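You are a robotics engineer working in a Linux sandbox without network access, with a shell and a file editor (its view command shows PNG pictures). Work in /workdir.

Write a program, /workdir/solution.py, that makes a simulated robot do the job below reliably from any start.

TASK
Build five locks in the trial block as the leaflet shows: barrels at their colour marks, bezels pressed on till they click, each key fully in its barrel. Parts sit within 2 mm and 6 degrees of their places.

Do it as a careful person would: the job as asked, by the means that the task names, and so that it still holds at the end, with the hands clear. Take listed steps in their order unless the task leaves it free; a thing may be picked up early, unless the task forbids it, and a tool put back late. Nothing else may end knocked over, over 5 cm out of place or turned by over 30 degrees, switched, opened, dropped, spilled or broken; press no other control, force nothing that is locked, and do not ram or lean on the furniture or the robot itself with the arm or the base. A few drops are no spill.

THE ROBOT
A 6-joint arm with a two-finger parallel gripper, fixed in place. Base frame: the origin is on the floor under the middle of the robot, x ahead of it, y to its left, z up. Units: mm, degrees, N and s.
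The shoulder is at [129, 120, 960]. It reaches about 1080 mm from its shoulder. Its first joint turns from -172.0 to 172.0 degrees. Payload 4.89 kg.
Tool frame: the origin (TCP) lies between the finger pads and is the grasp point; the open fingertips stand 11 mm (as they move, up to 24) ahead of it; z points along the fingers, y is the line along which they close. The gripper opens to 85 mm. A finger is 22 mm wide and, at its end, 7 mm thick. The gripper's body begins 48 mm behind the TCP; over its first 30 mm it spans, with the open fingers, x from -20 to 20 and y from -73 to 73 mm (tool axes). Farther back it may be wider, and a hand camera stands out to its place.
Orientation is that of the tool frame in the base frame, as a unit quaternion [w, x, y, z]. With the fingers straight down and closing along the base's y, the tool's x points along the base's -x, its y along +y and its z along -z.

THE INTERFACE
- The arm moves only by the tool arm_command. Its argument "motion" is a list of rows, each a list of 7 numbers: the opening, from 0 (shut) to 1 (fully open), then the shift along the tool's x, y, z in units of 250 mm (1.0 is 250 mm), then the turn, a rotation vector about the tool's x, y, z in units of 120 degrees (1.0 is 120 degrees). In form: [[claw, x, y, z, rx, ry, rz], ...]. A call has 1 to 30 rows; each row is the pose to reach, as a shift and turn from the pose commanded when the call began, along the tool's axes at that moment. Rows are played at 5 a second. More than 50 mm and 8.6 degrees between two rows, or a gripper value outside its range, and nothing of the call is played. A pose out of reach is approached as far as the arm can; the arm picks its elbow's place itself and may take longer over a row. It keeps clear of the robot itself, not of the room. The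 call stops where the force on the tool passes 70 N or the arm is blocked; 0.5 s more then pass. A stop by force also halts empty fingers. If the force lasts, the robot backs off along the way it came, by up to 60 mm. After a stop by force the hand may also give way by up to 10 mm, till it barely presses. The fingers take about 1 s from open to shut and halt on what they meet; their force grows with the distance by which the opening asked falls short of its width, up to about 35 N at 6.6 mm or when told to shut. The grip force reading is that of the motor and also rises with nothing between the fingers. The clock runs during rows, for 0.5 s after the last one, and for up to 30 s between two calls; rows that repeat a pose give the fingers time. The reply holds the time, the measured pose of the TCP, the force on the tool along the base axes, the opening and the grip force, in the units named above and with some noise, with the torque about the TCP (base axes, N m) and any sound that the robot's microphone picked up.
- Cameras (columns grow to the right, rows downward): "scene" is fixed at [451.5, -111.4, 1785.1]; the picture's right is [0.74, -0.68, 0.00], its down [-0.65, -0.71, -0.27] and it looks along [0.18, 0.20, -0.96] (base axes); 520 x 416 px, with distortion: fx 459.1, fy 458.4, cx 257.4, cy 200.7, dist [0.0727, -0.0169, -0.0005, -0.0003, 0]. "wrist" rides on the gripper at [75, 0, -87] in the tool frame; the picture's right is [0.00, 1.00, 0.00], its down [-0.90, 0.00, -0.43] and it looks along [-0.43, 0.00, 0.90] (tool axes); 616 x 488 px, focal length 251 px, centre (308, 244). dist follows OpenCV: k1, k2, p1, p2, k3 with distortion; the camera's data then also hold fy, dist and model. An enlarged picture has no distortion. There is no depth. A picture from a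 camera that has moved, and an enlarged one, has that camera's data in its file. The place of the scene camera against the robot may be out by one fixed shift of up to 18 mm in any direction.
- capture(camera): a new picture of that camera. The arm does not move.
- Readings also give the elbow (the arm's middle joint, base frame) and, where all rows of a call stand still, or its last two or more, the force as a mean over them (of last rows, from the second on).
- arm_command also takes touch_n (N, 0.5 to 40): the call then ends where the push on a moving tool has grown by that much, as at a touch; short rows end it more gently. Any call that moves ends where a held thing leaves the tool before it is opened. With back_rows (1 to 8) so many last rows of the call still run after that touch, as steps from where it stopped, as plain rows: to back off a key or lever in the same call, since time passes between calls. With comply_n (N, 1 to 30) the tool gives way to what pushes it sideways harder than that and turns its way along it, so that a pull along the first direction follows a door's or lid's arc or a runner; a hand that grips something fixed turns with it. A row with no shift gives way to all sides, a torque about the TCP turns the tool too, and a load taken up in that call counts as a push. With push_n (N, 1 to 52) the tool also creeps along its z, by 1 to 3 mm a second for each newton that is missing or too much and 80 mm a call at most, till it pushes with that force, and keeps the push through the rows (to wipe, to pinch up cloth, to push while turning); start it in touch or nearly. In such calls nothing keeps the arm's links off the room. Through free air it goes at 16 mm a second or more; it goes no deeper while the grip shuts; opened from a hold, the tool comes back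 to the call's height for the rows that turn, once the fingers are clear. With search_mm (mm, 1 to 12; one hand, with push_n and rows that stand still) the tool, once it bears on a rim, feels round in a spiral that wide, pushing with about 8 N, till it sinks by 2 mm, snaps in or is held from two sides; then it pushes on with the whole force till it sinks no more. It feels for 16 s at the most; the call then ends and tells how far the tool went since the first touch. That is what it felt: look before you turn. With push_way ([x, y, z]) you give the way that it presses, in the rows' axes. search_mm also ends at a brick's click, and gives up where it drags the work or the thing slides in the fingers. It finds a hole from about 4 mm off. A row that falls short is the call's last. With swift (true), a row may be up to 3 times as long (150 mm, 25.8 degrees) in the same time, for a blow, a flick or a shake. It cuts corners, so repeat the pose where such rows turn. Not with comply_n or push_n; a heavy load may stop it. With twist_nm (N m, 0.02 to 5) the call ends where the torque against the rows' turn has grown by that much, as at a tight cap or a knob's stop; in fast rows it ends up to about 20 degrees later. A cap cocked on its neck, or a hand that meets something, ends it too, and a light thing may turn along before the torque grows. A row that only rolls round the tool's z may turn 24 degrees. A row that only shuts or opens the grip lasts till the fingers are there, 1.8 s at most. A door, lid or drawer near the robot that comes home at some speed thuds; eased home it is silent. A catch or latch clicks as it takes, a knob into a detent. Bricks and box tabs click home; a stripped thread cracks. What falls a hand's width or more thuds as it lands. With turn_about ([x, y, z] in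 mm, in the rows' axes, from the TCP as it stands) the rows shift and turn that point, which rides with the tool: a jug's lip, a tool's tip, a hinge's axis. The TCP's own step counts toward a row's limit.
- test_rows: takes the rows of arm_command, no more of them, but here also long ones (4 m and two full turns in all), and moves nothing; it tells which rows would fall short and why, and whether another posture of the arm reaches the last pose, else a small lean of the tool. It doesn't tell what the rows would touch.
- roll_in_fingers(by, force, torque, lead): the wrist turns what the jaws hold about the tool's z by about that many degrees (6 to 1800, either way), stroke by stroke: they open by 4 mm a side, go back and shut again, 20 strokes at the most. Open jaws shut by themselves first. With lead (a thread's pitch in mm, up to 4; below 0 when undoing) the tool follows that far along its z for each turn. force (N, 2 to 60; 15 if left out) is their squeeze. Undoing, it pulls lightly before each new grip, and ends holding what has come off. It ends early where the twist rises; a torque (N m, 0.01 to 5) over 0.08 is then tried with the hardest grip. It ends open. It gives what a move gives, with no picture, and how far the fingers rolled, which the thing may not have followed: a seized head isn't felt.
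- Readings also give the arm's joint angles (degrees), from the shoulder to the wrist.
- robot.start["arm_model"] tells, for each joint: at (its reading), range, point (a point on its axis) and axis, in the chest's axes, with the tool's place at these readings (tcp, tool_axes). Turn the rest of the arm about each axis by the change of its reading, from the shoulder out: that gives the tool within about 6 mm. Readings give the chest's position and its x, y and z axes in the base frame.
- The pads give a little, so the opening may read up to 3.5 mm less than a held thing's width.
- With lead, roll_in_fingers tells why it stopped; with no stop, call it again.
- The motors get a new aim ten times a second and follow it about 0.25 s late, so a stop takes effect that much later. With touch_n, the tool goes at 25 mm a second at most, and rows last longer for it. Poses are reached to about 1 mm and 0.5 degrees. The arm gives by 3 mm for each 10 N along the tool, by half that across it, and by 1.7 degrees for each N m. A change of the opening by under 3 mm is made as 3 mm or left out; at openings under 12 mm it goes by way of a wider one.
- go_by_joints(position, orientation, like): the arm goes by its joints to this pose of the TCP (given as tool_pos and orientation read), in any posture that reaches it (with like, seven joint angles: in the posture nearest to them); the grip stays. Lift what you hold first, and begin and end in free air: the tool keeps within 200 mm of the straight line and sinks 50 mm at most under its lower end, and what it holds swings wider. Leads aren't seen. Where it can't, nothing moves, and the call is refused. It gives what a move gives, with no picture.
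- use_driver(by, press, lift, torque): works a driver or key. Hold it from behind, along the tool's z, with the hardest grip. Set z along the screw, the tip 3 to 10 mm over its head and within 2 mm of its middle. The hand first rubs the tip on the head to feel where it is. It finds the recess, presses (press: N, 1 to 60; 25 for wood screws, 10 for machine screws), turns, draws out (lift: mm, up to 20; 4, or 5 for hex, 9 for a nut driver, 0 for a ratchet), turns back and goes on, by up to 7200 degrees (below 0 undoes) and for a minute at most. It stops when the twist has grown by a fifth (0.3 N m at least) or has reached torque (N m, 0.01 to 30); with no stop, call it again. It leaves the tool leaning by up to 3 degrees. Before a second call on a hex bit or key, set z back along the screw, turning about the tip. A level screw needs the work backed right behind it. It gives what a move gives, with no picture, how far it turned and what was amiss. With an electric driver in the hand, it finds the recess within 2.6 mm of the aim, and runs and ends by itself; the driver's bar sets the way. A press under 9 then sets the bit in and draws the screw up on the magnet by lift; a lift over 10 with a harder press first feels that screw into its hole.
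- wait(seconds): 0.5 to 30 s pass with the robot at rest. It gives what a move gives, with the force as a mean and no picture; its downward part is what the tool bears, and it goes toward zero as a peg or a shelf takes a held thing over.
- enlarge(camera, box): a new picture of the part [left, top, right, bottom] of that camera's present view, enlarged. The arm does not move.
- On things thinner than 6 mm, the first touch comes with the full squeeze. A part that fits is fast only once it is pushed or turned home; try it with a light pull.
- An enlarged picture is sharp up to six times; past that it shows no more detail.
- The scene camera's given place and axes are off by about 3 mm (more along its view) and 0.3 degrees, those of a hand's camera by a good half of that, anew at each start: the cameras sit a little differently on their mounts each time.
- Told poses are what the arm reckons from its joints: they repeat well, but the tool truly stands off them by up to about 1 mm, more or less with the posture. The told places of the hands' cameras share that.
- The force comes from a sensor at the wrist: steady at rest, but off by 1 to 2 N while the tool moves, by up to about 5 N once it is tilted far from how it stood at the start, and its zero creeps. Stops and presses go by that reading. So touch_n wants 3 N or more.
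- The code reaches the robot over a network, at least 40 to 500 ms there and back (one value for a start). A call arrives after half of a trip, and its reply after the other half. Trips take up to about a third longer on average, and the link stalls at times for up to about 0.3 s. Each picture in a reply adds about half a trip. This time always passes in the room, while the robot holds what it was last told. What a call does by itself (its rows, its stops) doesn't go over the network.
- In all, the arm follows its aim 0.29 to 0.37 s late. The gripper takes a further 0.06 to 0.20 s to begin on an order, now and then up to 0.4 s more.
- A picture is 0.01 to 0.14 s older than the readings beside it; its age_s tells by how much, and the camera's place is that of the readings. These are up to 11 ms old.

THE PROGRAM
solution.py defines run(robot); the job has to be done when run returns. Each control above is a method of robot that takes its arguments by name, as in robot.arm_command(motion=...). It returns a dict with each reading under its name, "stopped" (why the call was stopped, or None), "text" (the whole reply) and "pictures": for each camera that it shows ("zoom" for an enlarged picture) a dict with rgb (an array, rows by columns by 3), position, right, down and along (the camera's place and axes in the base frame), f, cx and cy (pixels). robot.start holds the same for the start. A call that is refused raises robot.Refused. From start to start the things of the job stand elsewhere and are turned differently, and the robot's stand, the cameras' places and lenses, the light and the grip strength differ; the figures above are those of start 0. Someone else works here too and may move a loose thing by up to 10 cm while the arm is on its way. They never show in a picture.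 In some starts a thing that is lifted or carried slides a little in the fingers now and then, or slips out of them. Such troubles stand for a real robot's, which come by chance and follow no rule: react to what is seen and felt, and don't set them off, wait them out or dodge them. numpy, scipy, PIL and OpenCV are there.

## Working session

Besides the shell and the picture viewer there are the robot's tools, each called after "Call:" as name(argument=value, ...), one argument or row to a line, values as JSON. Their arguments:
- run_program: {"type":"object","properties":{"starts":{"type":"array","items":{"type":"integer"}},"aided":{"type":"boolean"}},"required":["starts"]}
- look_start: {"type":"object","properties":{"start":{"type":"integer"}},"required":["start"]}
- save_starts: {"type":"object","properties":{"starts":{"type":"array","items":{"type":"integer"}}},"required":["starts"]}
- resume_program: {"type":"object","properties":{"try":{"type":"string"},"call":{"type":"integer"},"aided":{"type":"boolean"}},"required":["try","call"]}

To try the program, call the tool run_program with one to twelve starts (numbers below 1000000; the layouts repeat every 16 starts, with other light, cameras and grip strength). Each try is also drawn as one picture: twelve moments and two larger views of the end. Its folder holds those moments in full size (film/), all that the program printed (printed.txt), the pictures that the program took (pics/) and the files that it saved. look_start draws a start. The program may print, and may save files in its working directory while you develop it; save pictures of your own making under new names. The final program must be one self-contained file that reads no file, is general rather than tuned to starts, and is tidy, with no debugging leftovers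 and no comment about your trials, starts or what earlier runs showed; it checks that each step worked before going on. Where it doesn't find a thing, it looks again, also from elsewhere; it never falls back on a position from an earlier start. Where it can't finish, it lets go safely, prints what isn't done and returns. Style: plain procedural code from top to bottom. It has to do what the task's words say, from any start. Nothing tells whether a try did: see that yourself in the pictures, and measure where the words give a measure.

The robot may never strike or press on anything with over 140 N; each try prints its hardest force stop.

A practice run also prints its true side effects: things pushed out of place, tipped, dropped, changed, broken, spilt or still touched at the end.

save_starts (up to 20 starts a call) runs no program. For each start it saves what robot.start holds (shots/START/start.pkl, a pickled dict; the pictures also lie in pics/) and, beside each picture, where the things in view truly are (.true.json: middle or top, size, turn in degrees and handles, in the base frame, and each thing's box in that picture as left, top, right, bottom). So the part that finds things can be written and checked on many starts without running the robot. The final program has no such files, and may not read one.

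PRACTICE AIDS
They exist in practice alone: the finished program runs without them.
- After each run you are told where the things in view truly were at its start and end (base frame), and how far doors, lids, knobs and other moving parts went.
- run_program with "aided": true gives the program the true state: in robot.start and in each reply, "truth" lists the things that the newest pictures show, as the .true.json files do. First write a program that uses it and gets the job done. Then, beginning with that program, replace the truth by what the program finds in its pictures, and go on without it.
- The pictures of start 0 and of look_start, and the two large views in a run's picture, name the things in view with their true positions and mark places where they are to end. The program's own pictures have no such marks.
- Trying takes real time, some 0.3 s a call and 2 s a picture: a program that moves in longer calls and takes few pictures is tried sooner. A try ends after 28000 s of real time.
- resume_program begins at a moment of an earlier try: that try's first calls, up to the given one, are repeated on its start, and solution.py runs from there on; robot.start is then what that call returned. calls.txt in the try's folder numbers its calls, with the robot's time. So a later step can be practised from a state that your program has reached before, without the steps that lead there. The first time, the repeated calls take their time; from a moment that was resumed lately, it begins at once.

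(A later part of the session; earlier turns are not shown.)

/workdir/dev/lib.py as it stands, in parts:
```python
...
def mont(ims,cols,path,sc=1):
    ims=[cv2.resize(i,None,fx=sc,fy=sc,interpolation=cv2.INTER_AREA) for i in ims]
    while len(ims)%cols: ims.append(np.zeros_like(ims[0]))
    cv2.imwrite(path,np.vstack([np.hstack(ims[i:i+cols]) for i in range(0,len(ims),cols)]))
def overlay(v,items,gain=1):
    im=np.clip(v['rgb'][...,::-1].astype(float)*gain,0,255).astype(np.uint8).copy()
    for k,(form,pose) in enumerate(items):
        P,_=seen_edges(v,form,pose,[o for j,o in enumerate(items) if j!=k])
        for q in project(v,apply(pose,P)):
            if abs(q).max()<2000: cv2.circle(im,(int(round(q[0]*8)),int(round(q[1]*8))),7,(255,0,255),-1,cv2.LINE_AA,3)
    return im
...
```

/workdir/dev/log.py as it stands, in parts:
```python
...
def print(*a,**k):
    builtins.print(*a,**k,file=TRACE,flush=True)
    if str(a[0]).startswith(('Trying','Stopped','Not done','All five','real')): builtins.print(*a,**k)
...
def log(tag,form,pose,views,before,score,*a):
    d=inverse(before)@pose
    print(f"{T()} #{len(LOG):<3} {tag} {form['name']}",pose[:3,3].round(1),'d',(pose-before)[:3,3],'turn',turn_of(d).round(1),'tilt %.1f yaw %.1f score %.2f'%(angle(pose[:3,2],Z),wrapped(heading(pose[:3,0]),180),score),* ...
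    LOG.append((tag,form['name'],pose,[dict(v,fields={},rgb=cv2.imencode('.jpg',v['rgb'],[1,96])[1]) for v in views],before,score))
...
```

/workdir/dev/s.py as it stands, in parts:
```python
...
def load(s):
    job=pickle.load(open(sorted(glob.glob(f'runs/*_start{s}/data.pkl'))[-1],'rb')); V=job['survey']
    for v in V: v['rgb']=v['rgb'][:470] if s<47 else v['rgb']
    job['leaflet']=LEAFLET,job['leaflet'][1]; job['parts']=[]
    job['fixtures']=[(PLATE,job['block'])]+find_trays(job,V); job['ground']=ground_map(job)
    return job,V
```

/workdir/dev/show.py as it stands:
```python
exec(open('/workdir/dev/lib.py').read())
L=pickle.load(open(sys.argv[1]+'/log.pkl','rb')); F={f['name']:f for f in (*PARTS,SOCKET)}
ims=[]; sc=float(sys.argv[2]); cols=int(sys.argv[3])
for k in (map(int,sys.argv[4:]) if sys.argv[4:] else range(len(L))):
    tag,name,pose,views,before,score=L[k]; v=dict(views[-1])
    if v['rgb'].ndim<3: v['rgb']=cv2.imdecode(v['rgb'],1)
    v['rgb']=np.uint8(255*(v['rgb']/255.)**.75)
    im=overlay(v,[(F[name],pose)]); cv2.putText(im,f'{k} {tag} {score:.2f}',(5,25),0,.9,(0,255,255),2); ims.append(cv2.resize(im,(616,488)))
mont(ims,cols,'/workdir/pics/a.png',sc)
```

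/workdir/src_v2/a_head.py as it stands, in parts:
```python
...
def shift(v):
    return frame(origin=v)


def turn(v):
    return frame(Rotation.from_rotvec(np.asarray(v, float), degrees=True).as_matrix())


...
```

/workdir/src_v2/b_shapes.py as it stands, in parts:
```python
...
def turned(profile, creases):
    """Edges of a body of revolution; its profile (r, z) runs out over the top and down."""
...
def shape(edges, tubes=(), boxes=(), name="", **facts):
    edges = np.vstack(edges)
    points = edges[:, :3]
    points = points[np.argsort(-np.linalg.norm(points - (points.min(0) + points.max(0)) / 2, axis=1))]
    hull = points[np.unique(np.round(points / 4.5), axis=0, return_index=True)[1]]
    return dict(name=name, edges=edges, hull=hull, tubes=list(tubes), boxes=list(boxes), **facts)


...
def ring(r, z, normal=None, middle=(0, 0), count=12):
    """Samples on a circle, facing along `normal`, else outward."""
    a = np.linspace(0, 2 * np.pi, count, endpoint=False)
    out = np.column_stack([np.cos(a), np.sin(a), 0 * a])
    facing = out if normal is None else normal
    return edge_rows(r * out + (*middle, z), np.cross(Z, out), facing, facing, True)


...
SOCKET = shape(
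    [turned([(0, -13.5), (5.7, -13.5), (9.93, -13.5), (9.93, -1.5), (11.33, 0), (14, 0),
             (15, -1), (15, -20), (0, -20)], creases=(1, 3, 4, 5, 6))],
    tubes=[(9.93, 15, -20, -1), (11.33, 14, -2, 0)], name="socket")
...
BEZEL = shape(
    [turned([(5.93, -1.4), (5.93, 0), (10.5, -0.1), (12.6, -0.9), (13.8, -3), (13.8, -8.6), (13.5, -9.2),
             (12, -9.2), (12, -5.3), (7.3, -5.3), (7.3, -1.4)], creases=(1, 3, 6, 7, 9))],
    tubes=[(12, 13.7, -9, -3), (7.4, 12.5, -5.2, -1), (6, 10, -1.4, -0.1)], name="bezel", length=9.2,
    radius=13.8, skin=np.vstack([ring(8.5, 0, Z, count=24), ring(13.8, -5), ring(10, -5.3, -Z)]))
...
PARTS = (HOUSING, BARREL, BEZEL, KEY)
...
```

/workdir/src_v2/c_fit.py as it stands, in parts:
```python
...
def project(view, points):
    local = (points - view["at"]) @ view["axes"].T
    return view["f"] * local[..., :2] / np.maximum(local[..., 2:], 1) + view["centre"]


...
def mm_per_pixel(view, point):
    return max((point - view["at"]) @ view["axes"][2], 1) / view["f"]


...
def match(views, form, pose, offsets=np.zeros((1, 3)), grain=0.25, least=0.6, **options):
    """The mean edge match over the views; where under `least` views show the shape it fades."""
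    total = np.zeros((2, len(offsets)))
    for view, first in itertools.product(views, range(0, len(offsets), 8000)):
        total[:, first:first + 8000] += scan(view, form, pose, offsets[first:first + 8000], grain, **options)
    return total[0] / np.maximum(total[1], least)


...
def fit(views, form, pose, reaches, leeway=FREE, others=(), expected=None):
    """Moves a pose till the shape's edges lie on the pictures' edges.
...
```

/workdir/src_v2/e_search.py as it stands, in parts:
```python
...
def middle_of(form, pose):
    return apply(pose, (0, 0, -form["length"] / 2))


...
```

```bash
cd /workdir; grep -v peak runs/021_start101/trace.txt | grep -A7 "INJECT drop bezel" | cut -c1-200; echo; grep -v peak runs/021_start98/trace.txt | grep -A14 "INJECT drop bezel" | cut -c1-200; echo;  grep -v peak runs/021_start100/trace.txt | grep -A32 "INJECT drop bezel" | cut -c1-200
```

```text
 494   INJECT drop bezel grey row 12 of 14 [ 865.2 -115.9  816.7]
Trying again: slipped
 498 #51  explain bezel [ 861.9 -114.5  791.4] d [0. 0. 0.] turn [0. 0. 0.] tilt 23.9 yaw -31.0 score 0.49 grey
 498 #52  see_seat bezel [ 863.9 -115.8  791.2] d [-1.2  0.2  1.9] turn [-0.1 -0.1  0.5] tilt 0.2 yaw -89.4 score 0.47 grey
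      down press [ 0.3  0.3 -0.4] [-0.4, -0.1, 1.1] 
      push 28  [ 0.5  0.4 -4.4] [-7.5, 1.3, 28.0]  
      push 42  [ 0.5  0.4 -4.5] [-11.5, 2.7, 41.1]  
 520 #53  explain bezel [ 864.1 -116.1  789. ] d [0. 0. 0.] turn [0. 0. 0.] tilt 0.2 yaw 2.8 score 0.43 grey

 546   INJECT drop bezel grey row 2 of 17 [ 619.1 -300.1  829.4]
Trying again: slipped
 558 SURVEY 6 views 5s gone new bezg0.63[ 619. -300.  746.] lacking ['bezel']
 558 == bezel 1
 564 #51  inspect bezel [ 618.7 -300.1  750.8] d [-0.  -0.1 -0. ] turn [-0. -0.  1.] tilt 0.0 yaw 6.7 score 0.75 grey
      plan 0.2s cost 0.0 spare 12 w 28 pick tilt 0 yaw 7 put tilt 0 yaw -0 [-0.   0.  16.1]
 567 #52  pick bezel [ 619.1 -300.1  750.9] d [ 0.4 -0.   0.1] turn [-0.  -0.  -0.3] tilt 0.0 yaw 6.4 score 0.67 grey
      shut 26.8
 578 #53  held bezel [ 864.4 -265.9  817.2] d [ 0.  -0.   0.1] turn [-0.   0.1 -0. ] tilt 0.2 yaw 0.3 score 0.55 open 26.8 
      target [ 0.1 -0.1  0. ] short 0 tilt 0 yaw -0
      down insert [0.1 0.  1.1] [0.3, -0.1, 0.6] TOUCH
 590 #54  see_seat bezel [ 864.7 -266.5  790.9] d [ 0.  -0.1  1.4] turn [-0.2  0.1 -2.8] tilt 0.2 yaw 87.2 score 0.82 grey
      down press [ 0.  -0.6  1.4] [-0.1, 0.2, 1.9] 
      push 28  [ 0.4 -0.6 -2.1] [-5.0, 1.3, 28.1] click 
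 606 #55  see_seat bezel [ 864.9 -266.1  789.6] d [0.2 0.2 0. ] turn [-0.1  0.1  1.1] tilt 0.2 yaw -88.9 score 0.76 grey

 673   INJECT drop bezel grey row 9 of 15 [ 772.1 -234.7  827.9]
Trying again: slipped
 682 SURVEY 6 views 2s gone new bezg0.69[ 657. -270.  752.] lacking []
 682 == bezel 1
 687 #74  inspect bezel [ 657.2 -269.7  756.7] d [-0.2  0.   0. ] turn [-0.  -0.1 -1.1] tilt 0.1 yaw -1.7 score 0.75 grey
      plan 0.1s cost 0.0 spare 12 w 28 pick tilt 0 yaw -2 put tilt 0 yaw 0 [-0.   0.  16.1]
 689 #75  pick bezel [ 657.2 -269.7  756.7] d [-0. -0.  0.] turn [ 0.  -0.1 -0.5] tilt 0.1 yaw -2.1 score 0.63 grey
      shut 27.6
 699 #76  held bezel [ 817.1 -215.8  815.7] d [ 1.4  0.  -0.1] turn [ 0.  -0.3  0. ] tilt 0.5 yaw 0.1 score 0.53 open 27.6 SLID
 700 #77  held bezel [ 815.2 -215.5  816.7] d [-1.1 -0.1  0.8] turn [ 0.  -9.2  0. ] tilt 9.3 yaw 0.0 score 0.62 open 27.6 SLID
 702 #78  held bezel [ 814.9 -216.2  816.6] d [ 0.1 -0.1  0.1] turn [-0.  -0.1 -0. ] tilt 0.1 yaw 0.0 score 0.63 open 27.6 
      target [-0.1  0.   0. ] short 0 tilt 10 yaw 0
      down insert [0.2 0.  7.5] [-0.2, 0.0, 1.0] TOUCH
      down insert [ 1.4 -0.5  7.2] [-0.2, 0.0, 1.2] TOUCH
      down insert [-1.6  0.4  7.8] [-0.3, 0.0, 1.3] TOUCH
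 715 #79  held bezel [ 815.5 -215.3  815.6] d [-0. -0. -0.] turn [-0.  -0.1 -0. ] tilt 0.1 yaw -0.5 score 0.64 open 27.6 
      target [-0.1  0.   0. ] short 0 tilt 10 yaw 0
      down insert [0.6 0.4 7.6] [-0.2, -0.1, 1.5] TOUCH
      down insert [0.  0.9 7.7] [-0.2, -0.2, 1.1] TOUCH
      down insert [-0.1 -1.3  7.6] [-0.7, -0.2, 1.4] TOUCH
      down insert [ 1.9 -0.   7.3] [-0.5, -0.5, 1.4] TOUCH
      down insert [-2.   0.2  7.8] [-0.2, -0.2, 1.5] TOUCH
 735 #80  held bezel [ 815.4 -215.9  815.7] d [ 0. -0. -0.] turn [-0.  -0.1 -0. ] tilt 0.1 yaw 0.0 score 0.63 open 27.6 
      target [-0.   0.1  0. ] short 0 tilt 10 yaw 0
      down insert [ 0.2 -0.4  7.6] [-0.2, -0.1, 1.4] TOUCH
      down insert [1.5 1.5 7.4] [-0.3, -0.3, 1.4] TOUCH
      down insert [-1.6 -1.4  7.8] [-0.1, -0.1, 0.9] TOUCH
      down insert [-0.7  1.   7.6] [-0.1, -0.1, 1.7] TOUCH
      down insert [ 1.  -1.1  7.4] [-0.4, -0.7, 1.7] TOUCH
      down insert [ 3.1 -0.1  7.1] [-0.2, 0.0, 1.6] TOUCH
      down insert [-3.6 -0.2  7.6] [0.2, -0.3, 1.2] TOUCH
Trying again: a bezel does not go in
 767 #81  held bezel [697.1 240.9 774. ] d [-0.   0.1 -0.1] turn [0. 0. 0.] tilt 0.5 yaw -0.0 score 0.56 open 27.6 
```

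```bash
cd /workdir && python3 dev/show.py runs/021_start101 0.5 4 51 52 53 54 && cp pics/a.png pics/b.png && python3 dev/show.py runs/021_start100 0.5 4 74 76 77 78 && python3 -c "
import cv2,numpy as np
cv2.imwrite('pics/a.png',np.vstack([cv2.imread('pics/b.png'),cv2.imread('pics/a.png')]))"; grep -v peak runs/021_start101/trace.txt | grep -A14 "INJECT drop bezel" | tail -7 | cut -c1-200;  grep -v peak runs/021_start98/trace.txt | sed -n '/== bezel 3/,/== key 0/p' | grep -v "held\|target\|plan\|shut" | cut -c1-200; echo; grep -v peak runs/021_start100/trace.txt | sed -n '/Trying again: a bezel does not/,/== key/p' | grep "==\|inspect\|TOUCH" | head -24 | cut -c1-160
```

```text
 520 #54  see_seat bezel [ 864.3 -116.1  791.2] d [-0.8 -0.1  2. ] turn [-0.4 -0.1  0.2] tilt 0.4 yaw -89.7 score 0.46 grey
      down press [ 0.3  0.1 -0.4] [-0.3, 0.2, 1.0] 
      push 28  [ 0.4  0.3 -4.3] [-8.9, 2.2, 28.4]  
      push 42  [ 0.3  0.3 -4.4] [-13.1, 3.0, 41.3]  
 542 #55  explain bezel [ 864.2 -116.4  789.4] d [0. 0. 0.] turn [0. 0. 0.] tilt 0.2 yaw 5.1 score 0.44 grey
 542 #56  see_seat bezel [ 864.4 -116.2  790.6] d [-0.7 -0.2  1.4] turn [-0.4  0.  -0.6] tilt 0.4 yaw 89.4 score 0.45 grey
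 542 == bezel 2
 652 == bezel 3
 656 #61  inspect bezel [ 763.3 -565.3  750.8] d [-0.2  0.5 -0. ] turn [-0.  -0.   1.4] tilt 0.1 yaw 17.9 score 0.75 grey
 658 #62  pick bezel [ 763.3 -565.3  750.8] d [ 0. -0.  0.] turn [-0.   0.  -0.3] tilt 0.1 yaw 17.6 score 0.60 grey
      down insert [ 0.2 -0.3  1.1] [-0.8, 0.4, 1.2] TOUCH
 682 #64  see_seat bezel [ 865.3 -155.1  790.4] d [ 0.6 -0.7  0.9] turn [-0.4 -0.  -2.3] tilt 0.4 yaw 87.7 score 0.78 grey
      down press [ 0.  -0.2  1.8] [-0.4, -0.2, 0.6] TOUCH
      push 28  [ 0.1  0.1 -1.6] [-8.2, 2.8, 27.2] click 
 698 #65  see_seat bezel [ 864.8 -154.7  790. ] d [ 0.2 -0.3  0.5] turn [0.1 0.2 0.5] tilt 0.2 yaw -89.5 score 0.78 grey
 698 == bezel 4
 704 #66  explain bezel [ 862.4 -100.   791.3] d [0. 0. 0.] turn [0. 0. 0.] tilt 25.0 yaw 53.7 score 0.55 grey
 704 #67  see_seat bezel [ 862.4 -100.   791.3] d [-2.3 -1.7  1.7] turn [-31.4   9.5 140.9] tilt 25.0 yaw 53.7 score 0.55 grey
 704 == bezel 4
 711 #68  inspect bezel [ 862.6 -100.3  791. ] d [ 0.2 -0.2 -0.3] turn [-1.1 -1.   1.9] tilt 24.0 yaw 55.8 score 0.56 grey
 711 #69  inspect bezel [ 862.6 -100.3  790.7] d [ 0.  -0.  -0.3] turn [-0.6  0.1  1.5] tilt 24.0 yaw 57.4 score 0.57 grey
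 711 #70  explain bezel [862.4 -99.4 791.7] d [0. 0. 0.] turn [0. 0. 0.] tilt 16.3 yaw 39.0 score 0.58 grey
 716 #71  pick bezel [862.4 -99.4 791.7] d [0. 0. 0.] turn [ 0.  -0.  -0.1] tilt 16.3 yaw 39.0 score 0.46 grey
Trying again: a bezel is no longer where it was
 721 #72  explain bezel [862.2 -97.9 791.7] d [0. 0. 0.] turn [0. 0. 0.] tilt 13.7 yaw -20.0 score 0.54 grey
 721 #73  see_seat bezel [863.4 -97.7 788.5] d [-1.3  0.7 -1. ] turn [-0.2 -0.   4.7] tilt 0.2 yaw -85.3 score 0.47 grey
      down press [0.2 0.3 0.7] [-0.9, 0.5, 2.8] 
      push 28  [ 0.2  0.3 -1.4] [-8.6, 1.7, 28.5]  
      push 42  [ 0.2  0.3 -1.4] [-12.4, 3.2, 43.4]  
 744 #74  explain bezel [ 862.4 -100.   791. ] d [0. 0. 0.] turn [0. 0. 0.] tilt 25.3 yaw 50.2 score 0.51 grey
 744 #75  see_seat bezel [863.6 -98.9 788.9] d [-1.1 -0.6 -0.6] turn [-0.3  0.  -1.5] tilt 0.3 yaw 88.5 score 0.51 grey
      down press [ 0.  -0.4  0.3] [0.3, -0.2, 0.5] 
      push 28  [-0.1 -0.4 -1.8] [-8.0, 2.1, 28.5]  
      push 42  [-0.1 -0.4 -1.8] [-11.3, 3.0, 41.3]  
 766 #76  explain bezel [862.4 -98.2 791.1] d [0. 0. 0.] turn [0. 0. 0.] tilt 13.4 yaw -23.7 score 0.51 grey
 766 #77  see_seat bezel [863.4 -98.4 790.9] d [-1.3 -0.   1.4] turn [-0.4  0.   0.9] tilt 0.4 yaw -89.1 score 0.52 grey
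 766 == key 0

      down set_down [ 0.1 -0.3  1.5] [0.0, 0.3, 1.8] TOUCH
 773 == bezel 1
 777 #82  inspect bezel [ 625.4 -376.3  757.6] d [-0.1  0.2 -0. ] turn [-0.  -0.  -1.4] tilt 0.1 yaw -7.0 score 0.79 grey
      down insert [-0.1 -0.2  0.2] [0.3, 0.2, 1.5] TOUCH
      down press [-0.2  0.2  2.2] [0.6, 0.2, 1.8] TOUCH
 816 == bezel 2
 819 #87  inspect bezel [ 562.8 -354.4  749.6] d [-0.1  0.2 -0. ] turn [-0.  -0.   0.6] tilt 0.0 yaw 6.4 score 0.72 grey
 858 == bezel 3
 861 #92  inspect bezel [ 621.6 -426.1  757.7] d [ 0.1  0.5 -0. ] turn [-0.  -0.  -1.2] tilt 0.0 yaw -1.3 score 0.78 grey
      down insert [ 0.3 -0.3  0.2] [0.3, 0.3, 0.9] TOUCH
      down press [0.2 0.1 1.8] [0.5, 0.1, 1.7] TOUCH
 900 == bezel 4
 904 #97  inspect bezel [694.4 239.9 749.1] d [-1.2 -0.1  0. ] turn [ 0.  -0.   3.4] tilt 0.0 yaw 3.4 score 0.85 grey
      down insert [ 0.5 -0.   7.6] [0.0, 0.5, 1.9] TOUCH
      down insert [ 0.9 -0.1  7.9] [0.4, 0.3, 1.5] TOUCH
      down insert [-0.4  0.2  8. ] [0.2, 0.3, 1.5] TOUCH
      down insert [0.9 0.4 7.8] [0.4, 0.4, 1.4] TOUCH
      down insert [0.3 0.8 7.8] [0.1, 0.1, 1.3] TOUCH
      down insert [-0.6 -1.2  7.9] [0.4, 0.7, 1.3] TOUCH
      down insert [2.7 0.  7.7] [0.3, 0.5, 1.6] TOUCH
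      down insert [-1.8  0.1  7.9] [0.1, 0.3, 1.3] TOUCH
      down insert [ 0.2 -0.1  7.9] [0.1, 0.1, 2.0] TOUCH
      down insert [1.2 1.2 7.9] [0.0, 0.4, 1.5] TOUCH
      down insert [-1.  -0.7  7.9] [0.0, 0.2, 1.1] TOUCH
```

View /workdir/pics/a.png

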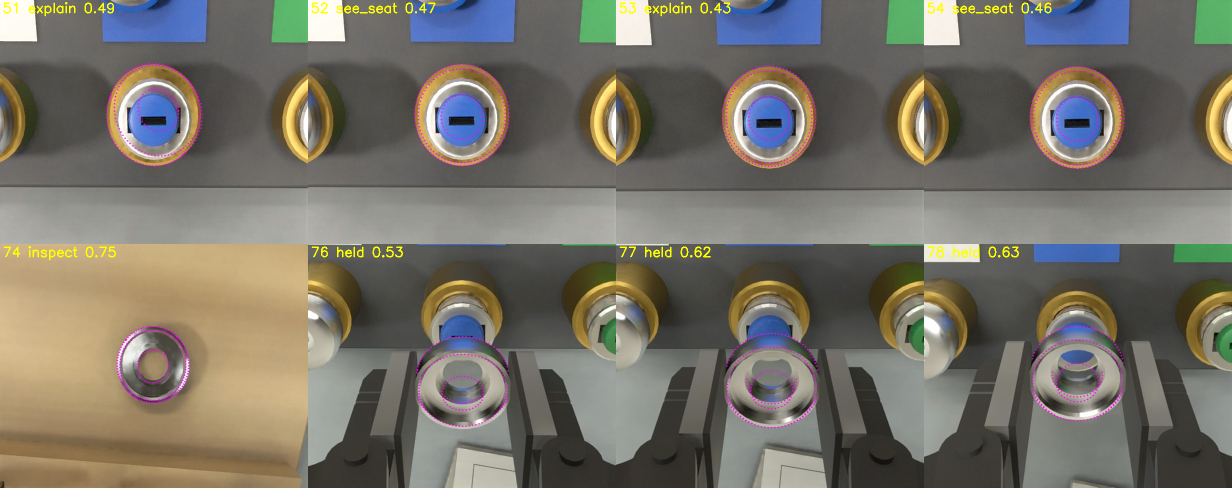

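```bash
cd /workdir && f(){ grep -v peak runs/021_start$1/trace.txt | grep -A$3 -m$4 "INJECT drop $2" | tail -$(($3+1)) | grep -v "NONE$" | sed 's/ d \[[^]]*\] turn \[[^]]*\]//' | cut -c1-170; echo; }; f 108 housing 24 1; f 108 barrel 26 1; f 108 bezel 22 1
```

```text
 125   INJECT drop housing grey row 9 of 10 [ 964.4 -216.9  817.5]
Trying again: slipped
 128 #6   explain housing [ 951.9 -218.7  799.2] tilt 17.7 yaw -6.4 score 0.15 None
 128 #7   see_seat NONE housing [ 964.1 -216.9  783. ] tilt 0.0 yaw 89.9 score 0.00
 145 SURVEY 6 views 5s gone new houg0.43/86[ 886. -200.  750.] lacking []
 145 == housing 1
 154 #8   inspect housing [ 831.9 -102.4  772.9] tilt 0.1 yaw -86.1 score 0.80 grey
      plan 0.1s cost 3.1 spare 12 w 23 pick tilt 10 yaw -19 put tilt 10 yaw -23 [ 4.8  0.  17.2]
 156 #9   pick housing [ 831.8 -102.2  772.8] tilt 0.2 yaw -86.1 score 0.81 grey
      shut 20.9
 166 #10  held housing [ 963.9 -216.7  817.1] tilt 0.8 yaw 90.0 score 0.69 open 20.9 
      target [0.2 0.4 0. ] short 0 tilt 11 yaw -23
      down insert [ 0.2 -0.   0.8] [-0.3, -0.1, 1.7] TOUCH
 177 #11  see_seat housing [ 965.1 -216.6  781.5] tilt 0.7 yaw 89.8 score 0.81 grey
 177 == housing 2
 180 #12  inspect housing [725.  -91.4 764.4] tilt 0.1 yaw -66.3 score 0.80 grey
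      plan 0.1s cost 1.8 spare 12 w 23 pick tilt 10 yaw 1 put tilt 10 yaw -23 [-0.2  0.  17.2]
 181 #13  pick housing [725.1 -91.3 764.6] tilt 0.3 yaw -65.6 score 0.78 grey
      shut 20.9
 191 #14  held housing [ 964.2 -160.3  818.7] tilt 0.1 yaw -89.9 score 0.69 open 20.9 
      target [0.3 0.4 0. ] short 0 tilt 10 yaw -23
      down insert [ 0.4 -0.1  1. ] [-0.7, -0.5, 3.2] 
 202 #15  see_seat housing [ 965.  -160.6  782.6] tilt 0.3 yaw -89.7 score 0.82 grey
 202 == housing 3
 205 #16  inspect housing [1012.6  125.6  765.2] tilt 0.3 yaw -66.6 score 0.78 grey

 408   INJECT drop barrel blue row 17 of 19 [ 963.3 -216.8  835.9]
Trying again: slipped
 410 #52  explain barrel [ 956.2 -218.3  783. ] tilt 176.8 yaw -18.6 score 0.27 yellow
 410 #53  see_seat NONE barrel [ 964.1 -216.9  786.9] tilt 0.0 yaw 89.9 score 0.00
 427 SURVEY 6 views 5s gone new barb0.48/90[ 887. -175.  748.] lacking []
 427 == barrel 1
 436 #54  inspect barrel [ 891.9 -191.4  748. ] tilt 85.2 yaw -4.9 score 0.50 blue
 436 #55  inspect barrel [ 891.9 -191.4  748. ] tilt 85.1 yaw -5.0 score 0.50 blue
 436 #56  explain barrel [ 891.9 -191.4  747.8] tilt 85.5 yaw -78.9 score 0.51 blue
 436 #57  explain housing [ 894.7 -186.4  751.1] tilt 87.6 yaw 22.2 score 0.23 grey
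 436 #58  inspect barrel [ 891.9 -191.4  747.8] tilt 85.3 yaw -80.4 score 0.51 blue
      plan 0.3s cost 24.0 spare 12 w 14 pick tilt 32 yaw -76 put tilt 55 yaw 0 [-10.4  -0.   20.9]
 445 #59  pick barrel [ 891.9 -191.5  747.8] tilt 85.3 yaw -80.4 score 0.43 blue
      shut 14.8
Trying again: a barrel sits too askew in the fingers
 458 #60  held barrel [782.6 179.8 796.1] tilt 87.9 yaw -82.8 score 0.48 open 14.8 
      target [0. 0. 0.] short 0 tilt 33 yaw 0
      down set_down [0.4 0.4 1.1] [-0.4, -0.8, 0.5] TOUCH
 466 == barrel 1
 470 #61  inspect barrel [781.3 180.  746.3] tilt 84.4 yaw -69.8 score 0.60 blue
 470 #62  inspect barrel [781.3 180.1 746.3] tilt 84.5 yaw -69.3 score 0.58 blue
 470 #63  explain barrel [781.3 180.  746.6] tilt 84.5 yaw 3.4 score 0.63 blue
 470 #64  inspect barrel [781.3 180.1 746.3] tilt 84.5 yaw 4.5 score 0.61 blue
      plan 0.1s cost 19.2 spare 12 w 14 pick tilt 30 yaw -0 put tilt 55 yaw 0 [-10.4  -0.   19.4]
 474 #65  pick barrel [781.4 180.1 746.2] tilt 84.4 yaw 4.1 score 0.53 blue

 872   INJECT drop bezel grey row 10 of 12 [ 964.1 -161.3  816.4]
Trying again: slipped
 876 #140 explain bezel [ 956.7 -160.7  788.3] tilt 39.6 yaw -4.4 score 0.50 grey
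 876 #141 see_seat bezel [ 962.4 -162.3  786.8] tilt 13.6 yaw -89.7 score 0.58 grey
 876 == bezel 2
 883 #142 inspect bezel [ 962.1 -162.5  786.6] tilt 13.4 yaw 89.9 score 0.63 grey
 883 #143 inspect bezel [ 961.9 -162.1  786.5] tilt 10.2 yaw -86.1 score 0.65 grey
 883 #144 explain bezel [ 956.4 -161.   788.8] tilt 35.8 yaw -3.2 score 0.54 grey
```

```bash
cd /workdir && for s in 100 107 108 97 98 101; do echo "## $s"; grep -v peak runs/021_start$s/trace.txt | sed -n '/INJECT drop key/,$p' | grep "INJECT\|SURVEY\|inspect\|Trying\|see_seat\|shut\|==" | sed 's/ d \[[^]]*\] turn \[[^]]*\]//' | awk '!/==/' | cut -c1-150 | head -16; done
```

```text
## 100
1947   INJECT drop key white row 7 of 10 [ 798.3 -287.5  859.9]
Trying again: slipped
1951 #185 see_seat NONE key [ 815.7 -272.   814. ] tilt 0.0 yaw -90.0 score 0.00
1964 SURVEY 6 views 5s gone new keyw0.48/107[ 764. -294.  753.] lacking []
1973 #186 inspect key [ 738.  -300.2  742.9] tilt 108.2 yaw -77.6 score 0.42 None
1973 #187 inspect key [ 738.1 -300.2  742.4] tilt 109.1 yaw -77.5 score 0.43 None
Trying again: no key is found where one was seen
1987 SURVEY 6 views 10s gone new keyw0.30/89[ 762. -294.  755.] lacking []
2001 #190 inspect key [ 735.4 -300.2  755. ] tilt 90.6 yaw -78.2 score 0.49 white
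2001 #191 inspect key [ 735.5 -300.2  754.5] tilt 92.0 yaw -78.2 score 0.50 white
      shut 0.0
Trying again: the fingers did not close on the part
2028 SURVEY 6 views 8s gone keyw0.50/92[ 763. -294.  756.] new keyw0.41/81[ 762. -300.  751.] lacking []
2041 #195 inspect key [ 735.1 -306.   755.1] tilt 73.0 yaw -77.3 score 0.28 None
2041 #196 inspect key [ 735.1 -306.   755. ] tilt 73.0 yaw -77.3 score 0.28 None
Trying again: no key is found where one was seen
## 107
2335   INJECT drop key white row 6 of 11 [ 878.9 -278.7  854.9]
Trying again: slipped
2352 SURVEY 6 views 5s gone new keyw0.60/91[ 920. -315.  743.] lacking []
2362 #184 inspect key [ 898.3 -297.5  742.3] tilt 89.1 yaw 50.8 score 0.43 None
2362 #185 inspect key [ 898.4 -297.5  742.1] tilt 89.3 yaw 50.8 score 0.43 None
Trying again: no key is found where one was seen
2381 SURVEY 5 views 4s gone new keyw0.37/76[ 918. -314.  746.] lacking []
2390 #188 inspect key [ 895.9 -297.5  753. ] tilt 79.6 yaw 51.2 score 0.50 white
2390 #189 inspect key [ 896.  -297.5  752.9] tilt 79.8 yaw 51.2 score 0.50 white
      shut 0.0
Trying again: the fingers did not close on the part
2423 SURVEY 6 views 4s gone keyw0.50/80[ 918. -315.  748.] new keyw0.58/91[ 930. -306.  743.] lacking []
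2433 #193 inspect key [ 908.2 -287.6  744. ] tilt 89.9 yaw 48.5 score 0.41 None
2433 #194 inspect key [ 908.  -287.6  744.7] tilt 89.2 yaw 48.7 score 0.41 None
Trying again: no key is found where one was seen
2449 SURVEY 4 views 4s gone new keyw0.55/91[ 930. -306.  743.] lacking []
## 108
1449   INJECT drop key white row 7 of 11 [ 942.2 -315.7  857.4]
Trying again: slipped
1459 SURVEY 6 views 4s gone new bezg0.69[ 862. -183.  746.] keyw0.48/90[ 952. -353.  744.] lacking []
1466 #187 inspect key [ 956.9 -381.5  743. ] tilt 87.5 yaw 8.8 score 0.70 white
1466 #188 inspect key [ 957.1 -381.5  742.5] tilt 88.0 yaw 9.0 score 0.70 white
Trying again: a key cannot be gripped
1482 SURVEY 6 views 1s gone new lacking []
1485 #190 inspect key [ 956.6 -381.2  743.3] tilt 90.7 yaw 9.9 score 0.66 white
1485 #191 inspect key [ 956.5 -381.2  743.5] tilt 90.5 yaw 9.8 score 0.66 white
      shut 24.4
1520 #195 inspect key [844.7 267.1 742.7] tilt 89.0 yaw 0.2 score 0.82 white
1520 #196 inspect key [844.7 267.1 742.5] tilt 89.3 yaw 0.1 score 0.82 white
      shut 24.8
1550 #200 inspect key [ 878.1 -493.5  804.2] tilt 1.9 yaw -84.9 score 0.81 yellow
      shut 24.8
1564   INJECT drop key yellow row 15 of 19 [ 954.8 -153.9  860.5]
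## 97
 720   INJECT drop key white row 9 of 10 [ 866.3 -221.8  863.1]
Trying again: slipped
 724 #76  see_seat NONE key [ 865.1 -222.   814.2] tilt 0.0 yaw -90.0 score 0.00
 742 SURVEY 6 views 9s gone new keyw0.33/110[ 893. -276.  752.] lacking []
 755 #77  inspect key [ 908.1 -254.6  742.8] tilt 111.1 yaw -39.0 score 0.29 white
 755 #78  inspect key [ 908.1 -254.6  742.7] tilt 111.2 yaw -39.0 score 0.29 white
Trying again: no key is found where one was seen
 771 SURVEY 6 views 32s gone new lacking ['key']
 806 #82  see_seat NONE key [ 865.1 -222.   814.2] tilt 0.0 yaw -90.0 score 0.00
 871 SURVEY 21 views 69s gone new keyw0.32/85[841.  49. 755.] lacking []
 908 #83  inspect key [812.7  49.  757.3] tilt 84.0 yaw -87.0 score 0.05 None
 908 #84  inspect key [811.5  49.  756.6] tilt 86.6 yaw -87.2 score 0.08 None
Trying again: no key is found where one was seen
 928 SURVEY 6 views 24s gone new lacking ['key']
 954 #87  inspect key [ 765.7 -203.9  804.5] tilt 1.8 yaw -80.3 score 0.58 blue
      shut 24.3
## 98
 787   INJECT drop key white row 7 of 10 [ 848.5 -337.5  861.2]
Trying again: slipped
 790 #81  see_seat NONE key [ 864.6 -322.4  814.7] tilt 0.0 yaw 90.0 score 0.00
 809 SURVEY 6 views 4s gone new keyw0.58/89[ 812. -424.  744.] lacking []
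 817 #82  inspect key [ 839.4 -419.5  744.4] tilt 89.3 yaw -81.7 score 0.82 white
 817 #83  inspect key [ 839.4 -419.5  744.4] tilt 89.3 yaw -81.7 score 0.82 white
      shut 24.9
 854 #87  inspect key [724.9 198.4 743.8] tilt 89.1 yaw 1.0 score 0.82 white
 854 #88  inspect key [725.  198.4 743.6] tilt 89.3 yaw 1.0 score 0.81 white
      shut 24.9
 885 #92  inspect key [825.4 177.8 743.7] tilt 88.6 yaw -0.2 score 0.79 white
 885 #93  inspect key [825.4 177.9 743.5] tilt 88.9 yaw -0.3 score 0.80 white
      shut 24.9
 903   INJECT drop key white row 5 of 8 [745.2 193.2 793.3]
Trying again: slipped
 917 SURVEY 6 views 6s gone new keyw0.32/89[833. 126. 744.] lacking []
## 101
 700   INJECT drop key white row 4 of 10 [ 809.1 -237.9  851.5]
Trying again: slipped
 712 SURVEY 6 views 20s gone new bezg0.76[ 821. -124.  757.] lacking ['key']
 734 #75  see_seat NONE key [ 865.2 -172.   814.4] tilt 0.0 yaw -89.9 score 0.00
 793 SURVEY 21 views 1s gone new lacking []
 796 #76  inspect key [ 766.9 -284.8  804.9] tilt 1.5 yaw 88.1 score 0.56 white
      shut 24.4
 825 #79  see_seat key [ 865.4 -172.1  814.5] tilt 0.2 yaw 89.6 score 0.59 white
 827 #80  inspect key [ 772.8 -138.3  804.6] tilt 2.1 yaw 87.9 score 0.71 blue
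      shut 24.4
 855 #83  see_seat key [ 865.4 -116.5  813.6] tilt 0.4 yaw 89.9 score 0.65 blue
 858 #84  inspect key [ 771.2 -188.2  804.6] tilt 2.0 yaw 89.9 score 0.53 green
      shut 24.8
 871   INJECT drop key green row 1 of 10 [ 770.7 -188.   842.8]
Trying again: slipped
 882 SURVEY 6 views 31s gone new lacking ['key']
```

```bash
cd /workdir && python3 dev/show.py runs/021_start100 0.5 4 186 190 && cp pics/a.png pics/b1.png && python3 dev/show.py runs/021_start107 0.5 2 184 188 && cp pics/a.png pics/b2.png && python3 dev/show.py runs/021_start97 0.5 2 77 83 && cp pics/a.png pics/b3.png &&  python3 dev/show.py runs/021_start108 0.5 2 141 143 && cp pics/a.png pics/b4.png && python3 -c "
import cv2,numpy as np
r=lambda n:cv2.imread('pics/b%d.png'%n)[:,:616]
cv2.imwrite('pics/a.png',np.vstack([np.hstack([r(1),r(2)]),np.hstack([r(3),r(4)])]))"; grep -v peak runs/021_start108/trace.txt | sed -n '/#144/,+12p' | cut -c1-150;  grep -v peak runs/021_start98/trace.txt | tail -32 | grep -v NONE | sed 's/ d \[[^]]*\] turn \[[^]]*\]//' | cut -c1-150
```

```text
 883 #144 explain bezel [ 956.4 -161.   788.8] d [0. 0. 0.] turn [0. 0. 0.] tilt 35.8 yaw -3.2 score 0.54 grey
      plan 4.2s NONE
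      plan 4.3s NONE
      plan 4.2s NONE
      plan 3.5s NONE
      plan 2.4s NONE
      plan 0.4s NONE
      plan 0.4s NONE
      plan 2.7s NONE
      plan 2.9s NONE
      plan 0.4s NONE
      plan 0.5s NONE
      plan 0.6s NONE
1093 SURVEY 6 views 22s gone new lacking ['key']
1093 == key 0
1120 #117 explain key [ 867.6 -322.   794.3] tilt 77.0 yaw -83.2 score 0.21 white
1189 SURVEY 21 views 41s gone new lacking ['key']
1189 == key 0
1223 #119 explain key [ 867.6 -322.6  794.3] tilt 76.9 yaw -84.8 score 0.20 white
1294 SURVEY 19 views 32s gone new lacking ['key']
1294 == key 0
1328 #121 explain key [ 867.6 -323.3  794.1] tilt 75.5 yaw 86.7 score 0.21 white
1395 SURVEY 21 views 35s gone new lacking ['key']
1395 == key 0
1429 #123 explain key [ 867.5 -321.3  794. ] tilt 73.0 yaw -85.1 score 0.22 white
1499 SURVEY 21 views 35s gone new lacking ['key']
1499 == key 0
1534 #125 explain key [ 867.7 -321.2  794. ] tilt 76.0 yaw -83.9 score 0.23 white
1601 SURVEY 19 views 29s gone new lacking ['key']
1601 == key 0
1634 #127 explain key [ 867.6 -323.9  794. ] tilt 77.1 yaw 83.7 score 0.23 white
1705 SURVEY 21 views 44s gone new lacking ['key']
1705 == key 0
1739 #129 explain key [ 867.6 -321.2  794.1] tilt 77.1 yaw -85.6 score 0.19 white
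1811 SURVEY 21 views 42s gone new lacking ['key']
Not done: key 1
block [ 864.6 -210.4  740.6] -0.0
real 2658 s
```

View /workdir/pics/a.png

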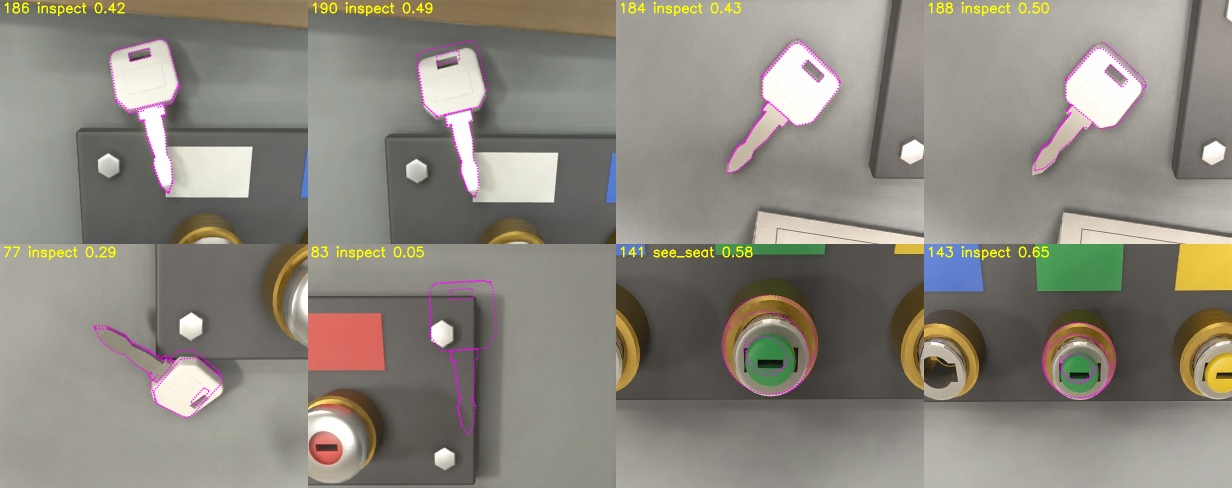

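```bash
cd /workdir && cat > dev/t40.py <<'E'
exec(open('/workdir/dev/lib.py').read())
F={f['name']:f for f in (*PARTS,SOCKET)}
def logs(run):
    L=pickle.load(open(run+'/log.pkl','rb'))
    def get(k):
        tag,name,pose,views,before,score=L[k]
        vs=[dict(v,fields={},rgb=cv2.imdecode(v['rgb'],1)) for v in views]
        return tag,F[name],pose,vs
    return L,get
def crop(v,p,items,w=50,size=300):
    c=project(v,p); h=w/2/mm_per_pixel(v,p); s=size/(2*h)
    M=np.float32([[s,0,size/2-s*c[0]],[0,s,size/2-s*c[1]]])
    u=dict(v,rgb=cv2.warpAffine(v['rgb'],M,(size,size),flags=cv2.INTER_CUBIC),f=v['f']*s,centre=v['centre']*s+M[:,2],fields={})
    return overlay(u,items)
if __name__=='__main__':
    L,get=logs('runs/021_start100'); ims=[]
    for k in (97,98,99,82):
        tag,f,p,vs=get(k); print(k,tag,len(vs))
        flip=p@shift(-9.2*Z)@turn(180*X)
        if tag!='held':
            a=fit(vs,f,flip,(1,.7,.5,.35),(2,2,.5,.3,.3,5)); print(match(vs,f,p,grain=.3),match(vs,f,a,grain=.3),(a-flip)[:3,3])
        else: a=fit(vs,f,flip,(2,1.5,1,.7,.5,.35),(2,2,2,3,3,3)); print(match(vs,f,p,grain=.3),match(vs,f,a,grain=.3),(a-flip)[:3,3])
        ims+=[crop(vs[-1],middle_of(f,p),[],40),crop(vs[-1],middle_of(f,p),[(f,a)],40)]
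    mont(ims,4,'pics/a.png')
E
python3 dev/t40.py
```

```text
97 inspect 1
[0.85] [0.83] [-0.03  0.01 -0.13]
98 pick 2
[0.66] [0.7] [ 0.05 -0.01  0.49]
99 held 1
[0.59] [0.62] [-0.89 -0.03 -0.46]
82 inspect 1
[0.78] [0.59] [-0.53 -0.22  0.05]
```

View /workdir/pics/a.png

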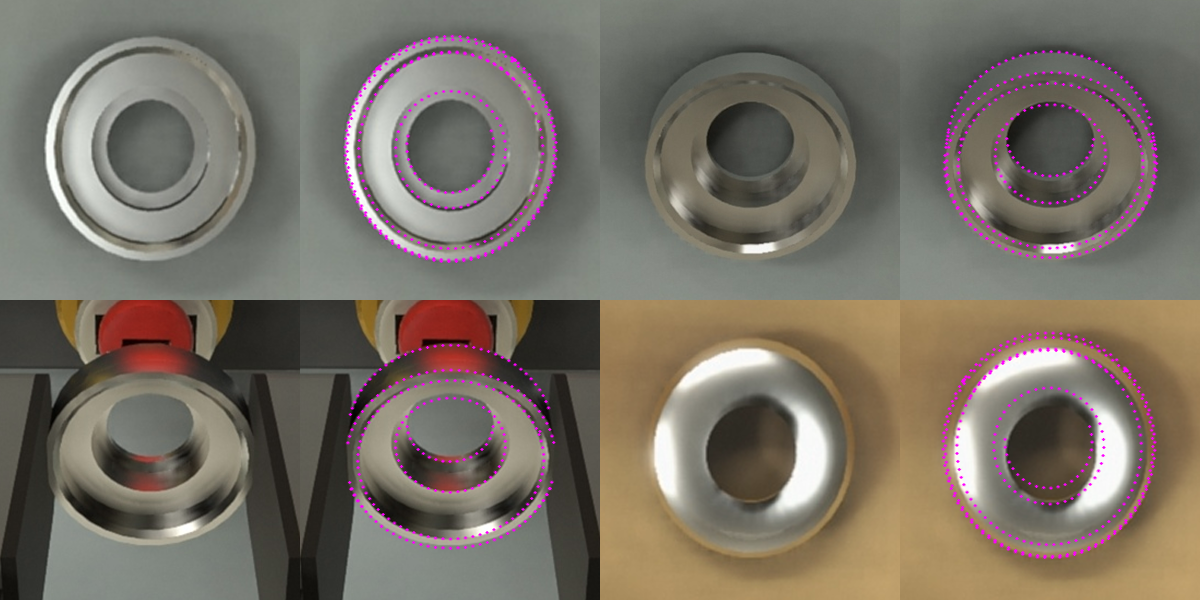

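```bash
cd /workdir && cat > dev/t41.py <<'E'
exec(open('/workdir/dev/t40.py').read().split("if __name__")[0])
import matplotlib
E
cat > dev/t41.py <<'E'
exec(open('/workdir/dev/t40.py').read().split("if __name__")[0])
ims=[]
for run in ('runs/021_start100','runs/021_start107'):
    L,get=logs(run); acc=[]
    ks=[k for k,l in enumerate(L) if l[0]=='pick' and l[1]=='bezel' and abs(l[2][1,3]-250)<60][:6]; print(ks)
    for k in ks:
        tag,f,p,vs=get(k); flip=p@shift(-9.2*Z)@turn(180*X)
        a=fit(vs,f,flip,(1,.7,.5,.35),(2,2,.01,.01,.01,5))
        M=np.zeros((len(vs),46,45))
        for i,z in enumerate(np.arange(-10.2,1.2,.25)):
            for j,r in enumerate(np.arange(5.,14,.2)):
                g=dict(BEZEL,edges=ring(r,z,-Z,count=60),tubes=[])
                for n,v in enumerate(vs): M[n,i,j]=match([v],g,a,grain=.1)[0]
        acc.append(M)
    M=np.mean(acc,0)
    for m in (*M,M.mean(0)):
        im=cv2.resize(cv2.applyColorMap(np.uint8(np.clip(m,0,1)*255),cv2.COLORMAP_JET),None,fx=8,fy=8,interpolation=cv2.INTER_NEAREST)
        for r in range(5,14): cv2.putText(im,str(r),(int((r-5)/.2*8),12),0,.4,(255,255,255))
        for z in range(-10,2): cv2.putText(im,str(z),(0,int((z+10.2)/.25*8+8)),0,.4,(255,255,255))
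        ims.append(im)
    m=M.mean(0); pk=(m==ndimage.maximum_filter(m,5))&(m>.4)
    print([(round(5+.2*j,1),-10.2+.25*i,round(m[i,j],2)) for i,j in np.argwhere(pk)])
mont(ims,3,'pics/a.png')
E
python3 dev/t41.py
```

```text
[98, 105, 112, 119, 126, 133]
[(np.float64(12.6), np.float64(-9.95), np.float64(0.58)), (np.float64(13.6), np.float64(-9.95), np.float64(0.65)), (np.float64(11.8), np.float64(-8.95), np.float64(0.64)), (np.float64(13.8), np.float64(-7.949999999999999), np.float64(0.61)), (np.float64(12.6), np.float64(-7.449999999999999), np.float64(0.54)), (np.float64(7.8), np.float64(-6.199999999999999), np.float64(0.49)), (np.float64(11.8), np.float64(-5.699999999999999), np.float64(0.56)), (np.float64(13.8), np.float64(-5.449999999999999), np.float64(0.61)), (np.float64(12.6), np.float64(-3.4499999999999993), np.float64(0.45)), (np.float64(13.6), np.float64(-2.9499999999999993), np.float64(0.49)), (np.float64(11.8), np.float64(-2.4499999999999993), np.float64(0.46)), (np.float64(5.8), np.float64(-1.1999999999999993), np.float64(0.8)), (np.float64(13.6), np.float64(-0.9499999999999993), np.float64(0.5)), (np.float64(12.8), np.float64(-0.1999999999999993), np.float64(0.49))]
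[99, 106, 113, 120, 127, 134]
[(np.float64(12.6), np.float64(-9.95), np.float64(0.62)), (np.float64(13.6), np.float64(-9.95), np.float64(0.65)), (np.float64(11.8), np.float64(-8.95), np.float64(0.66)), (np.float64(12.8), np.float64(-7.949999999999999), np.float64(0.57)), (np.float64(7.2), np.float64(-7.449999999999999), np.float64(0.4)), (np.float64(7.8), np.float64(-6.449999999999999), np.float64(0.42)), (np.float64(11.8), np.float64(-5.699999999999999), np.float64(0.64)), (np.float64(13.8), np.float64(-5.449999999999999), np.float64(0.6)), (np.float64(13.0), np.float64(-3.6999999999999993), np.float64(0.51)), (np.float64(6.0), np.float64(-1.6999999999999993), np.float64(0.75)), (np.float64(12.8), np.float64(-1.4499999999999993), np.float64(0.48)), (np.float64(12.2), np.float64(0.05000000000000071), np.float64(0.49)), (np.float64(13.8), np.float64(0.05000000000000071), np.float64(0.41)), (np.float64(12.2), np.float64(0.8000000000000007), np.float64(0.49))]
```

View /workdir/pics/a.png

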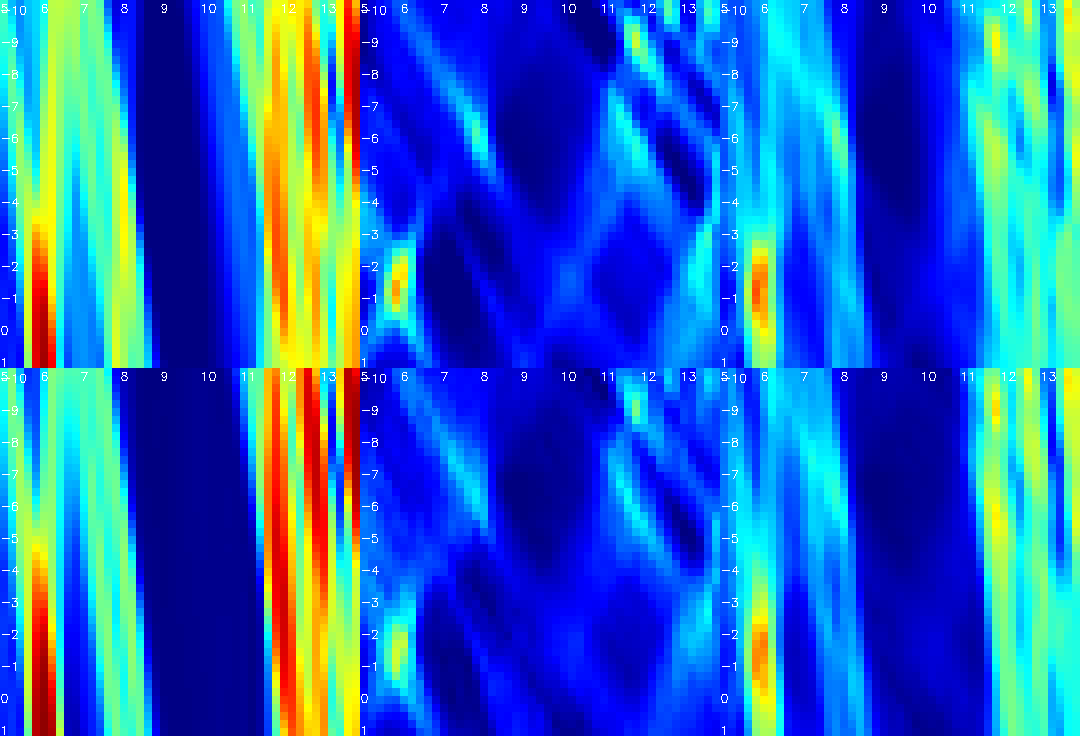

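```bash
cd /workdir && cat > dev/t42.py <<'E'
exec(open('/workdir/dev/t40.py').read().split("if __name__")[0])
def mk(foot):
    return dict(BEZEL,**shape([turned([(5.93, -1.4), (5.93, 0), (10.5, -0.1), (12.6, -0.9), (13.8, -3), *foot,
             (12.6, -9.9), (11.75, -9), (11.75, -5.9), (7.8, -5.9), (7.8, -1.4)], creases=(1, 3, 4+len(foot),5+len(foot),6+len(foot),8+len(foot)))],
    tubes=[(12.6, 13.7, -9.7, -3), (11.8,13,-8.9,-3),(7.9, 12.5, -5.8, -1), (6, 10, -1.4, -0.1)],name='bezel'),length=9.9)
A=mk([(13.8,-9.9)]); B=mk([(13.8,-9.3),(13.5,-9.9)])
res={}
for run in sorted(glob.glob('runs/02[01]_*')):
    L,get=logs(run)
    for k,l in enumerate(L):
        if l[1]!='bezel' or l[0] not in('inspect','pick','held','see_seat') or l[2][2,2]<.99: continue
        down=run[-3:] in('100','107') and (abs(l[2][1,3]-250)<60 or (l[0]=='held' and k>75 and l[5]<.66 and k not in(84,89,94)))
        key=(l[0],down)
        if len(res.get(key,[]))>=25 or (l[0]=='see_seat' and l[5]<.66) or (run[-3:] in('100','107') and not down): continue
        tag,f,p,vs=get(k); row=[]
        if tag=='see_seat': vs=vs
        for g in (BEZEL,A,B):
            a=fit(vs,g,p,(.9,.7,.5,.35),(1,1,1,.7,.7,5)); row+=[match(vs,g,a,grain=.3)[0],(a-p)[2,3],np.hypot(*(a-p)[:2,3])]
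        flip=p@shift(-9.9*Z)@turn(180*X); flip=fit(vs,A,flip,(1.2,.9,.7,.5,.35),(1,1,1,.7,.7,5))
        row+=[match(vs,A,flip,grain=.3)[0]]
        inner=dict(A,edges=A['edges'][(np.abs(np.hypot(*A['edges'][:,:2].T)-10)<3)&(A['edges'][:,2]<-5)])
        row+=[match(vs,inner,flip,grain=.2)[0]]
        res.setdefault(key,[]).append(row)
for key,r in sorted(res.items()):
    r=np.array(r); print(key,len(r),r.mean(0),'| flip-up',np.percentile(r[:,9]-r[:,3],[0,50,100]),'inner',np.percentile(r[:,10],[0,50,100]))
E
python3 dev/t42.py
```

```text
('held', False) 25 [ 0.56  0.12  0.11  0.56 -0.33  0.34  0.57 -0.06  0.13  0.3   0.33] | flip-up [-0.35 -0.27 -0.16] inner [0.21 0.33 0.48]
('held', True) 25 [ 0.57  0.    0.1   0.51 -0.06  0.11  0.55 -0.1   0.16  0.61  0.57] | flip-up [-0.08  0.03  0.36] inner [0.44 0.55 0.73]
('inspect', False) 25 [ 0.74 -0.26  0.02  0.68 -0.28  0.03  0.69 -0.28  0.03  0.43  0.39] | flip-up [-0.32 -0.27 -0.16] inner [0.31 0.4  0.47]
('inspect', np.True_) 24 [0.8  0.29 0.09 0.78 0.35 0.09 0.78 0.35 0.09 0.74 0.62] | flip-up [-0.12 -0.02  0.02] inner [0.41 0.74 0.82]
('pick', False) 25 [0.72 0.29 0.21 0.69 0.18 0.16 0.7  0.2  0.16 0.39 0.38] | flip-up [-0.37 -0.31 -0.23] inner [0.25 0.38 0.44]
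('pick', np.True_) 24 [ 0.68 -0.    0.04  0.68  0.19  0.05  0.68  0.27  0.05  0.75  0.69] | flip-up [-0.07  0.07  0.14] inner [0.52 0.71 0.74]
('see_seat', False) 25 [0.79 0.01 0.02 0.78 0.03 0.04 0.78 0.02 0.03 0.45 0.37] | flip-up [-0.39 -0.34 -0.22] inner [0.29 0.38 0.41]
```

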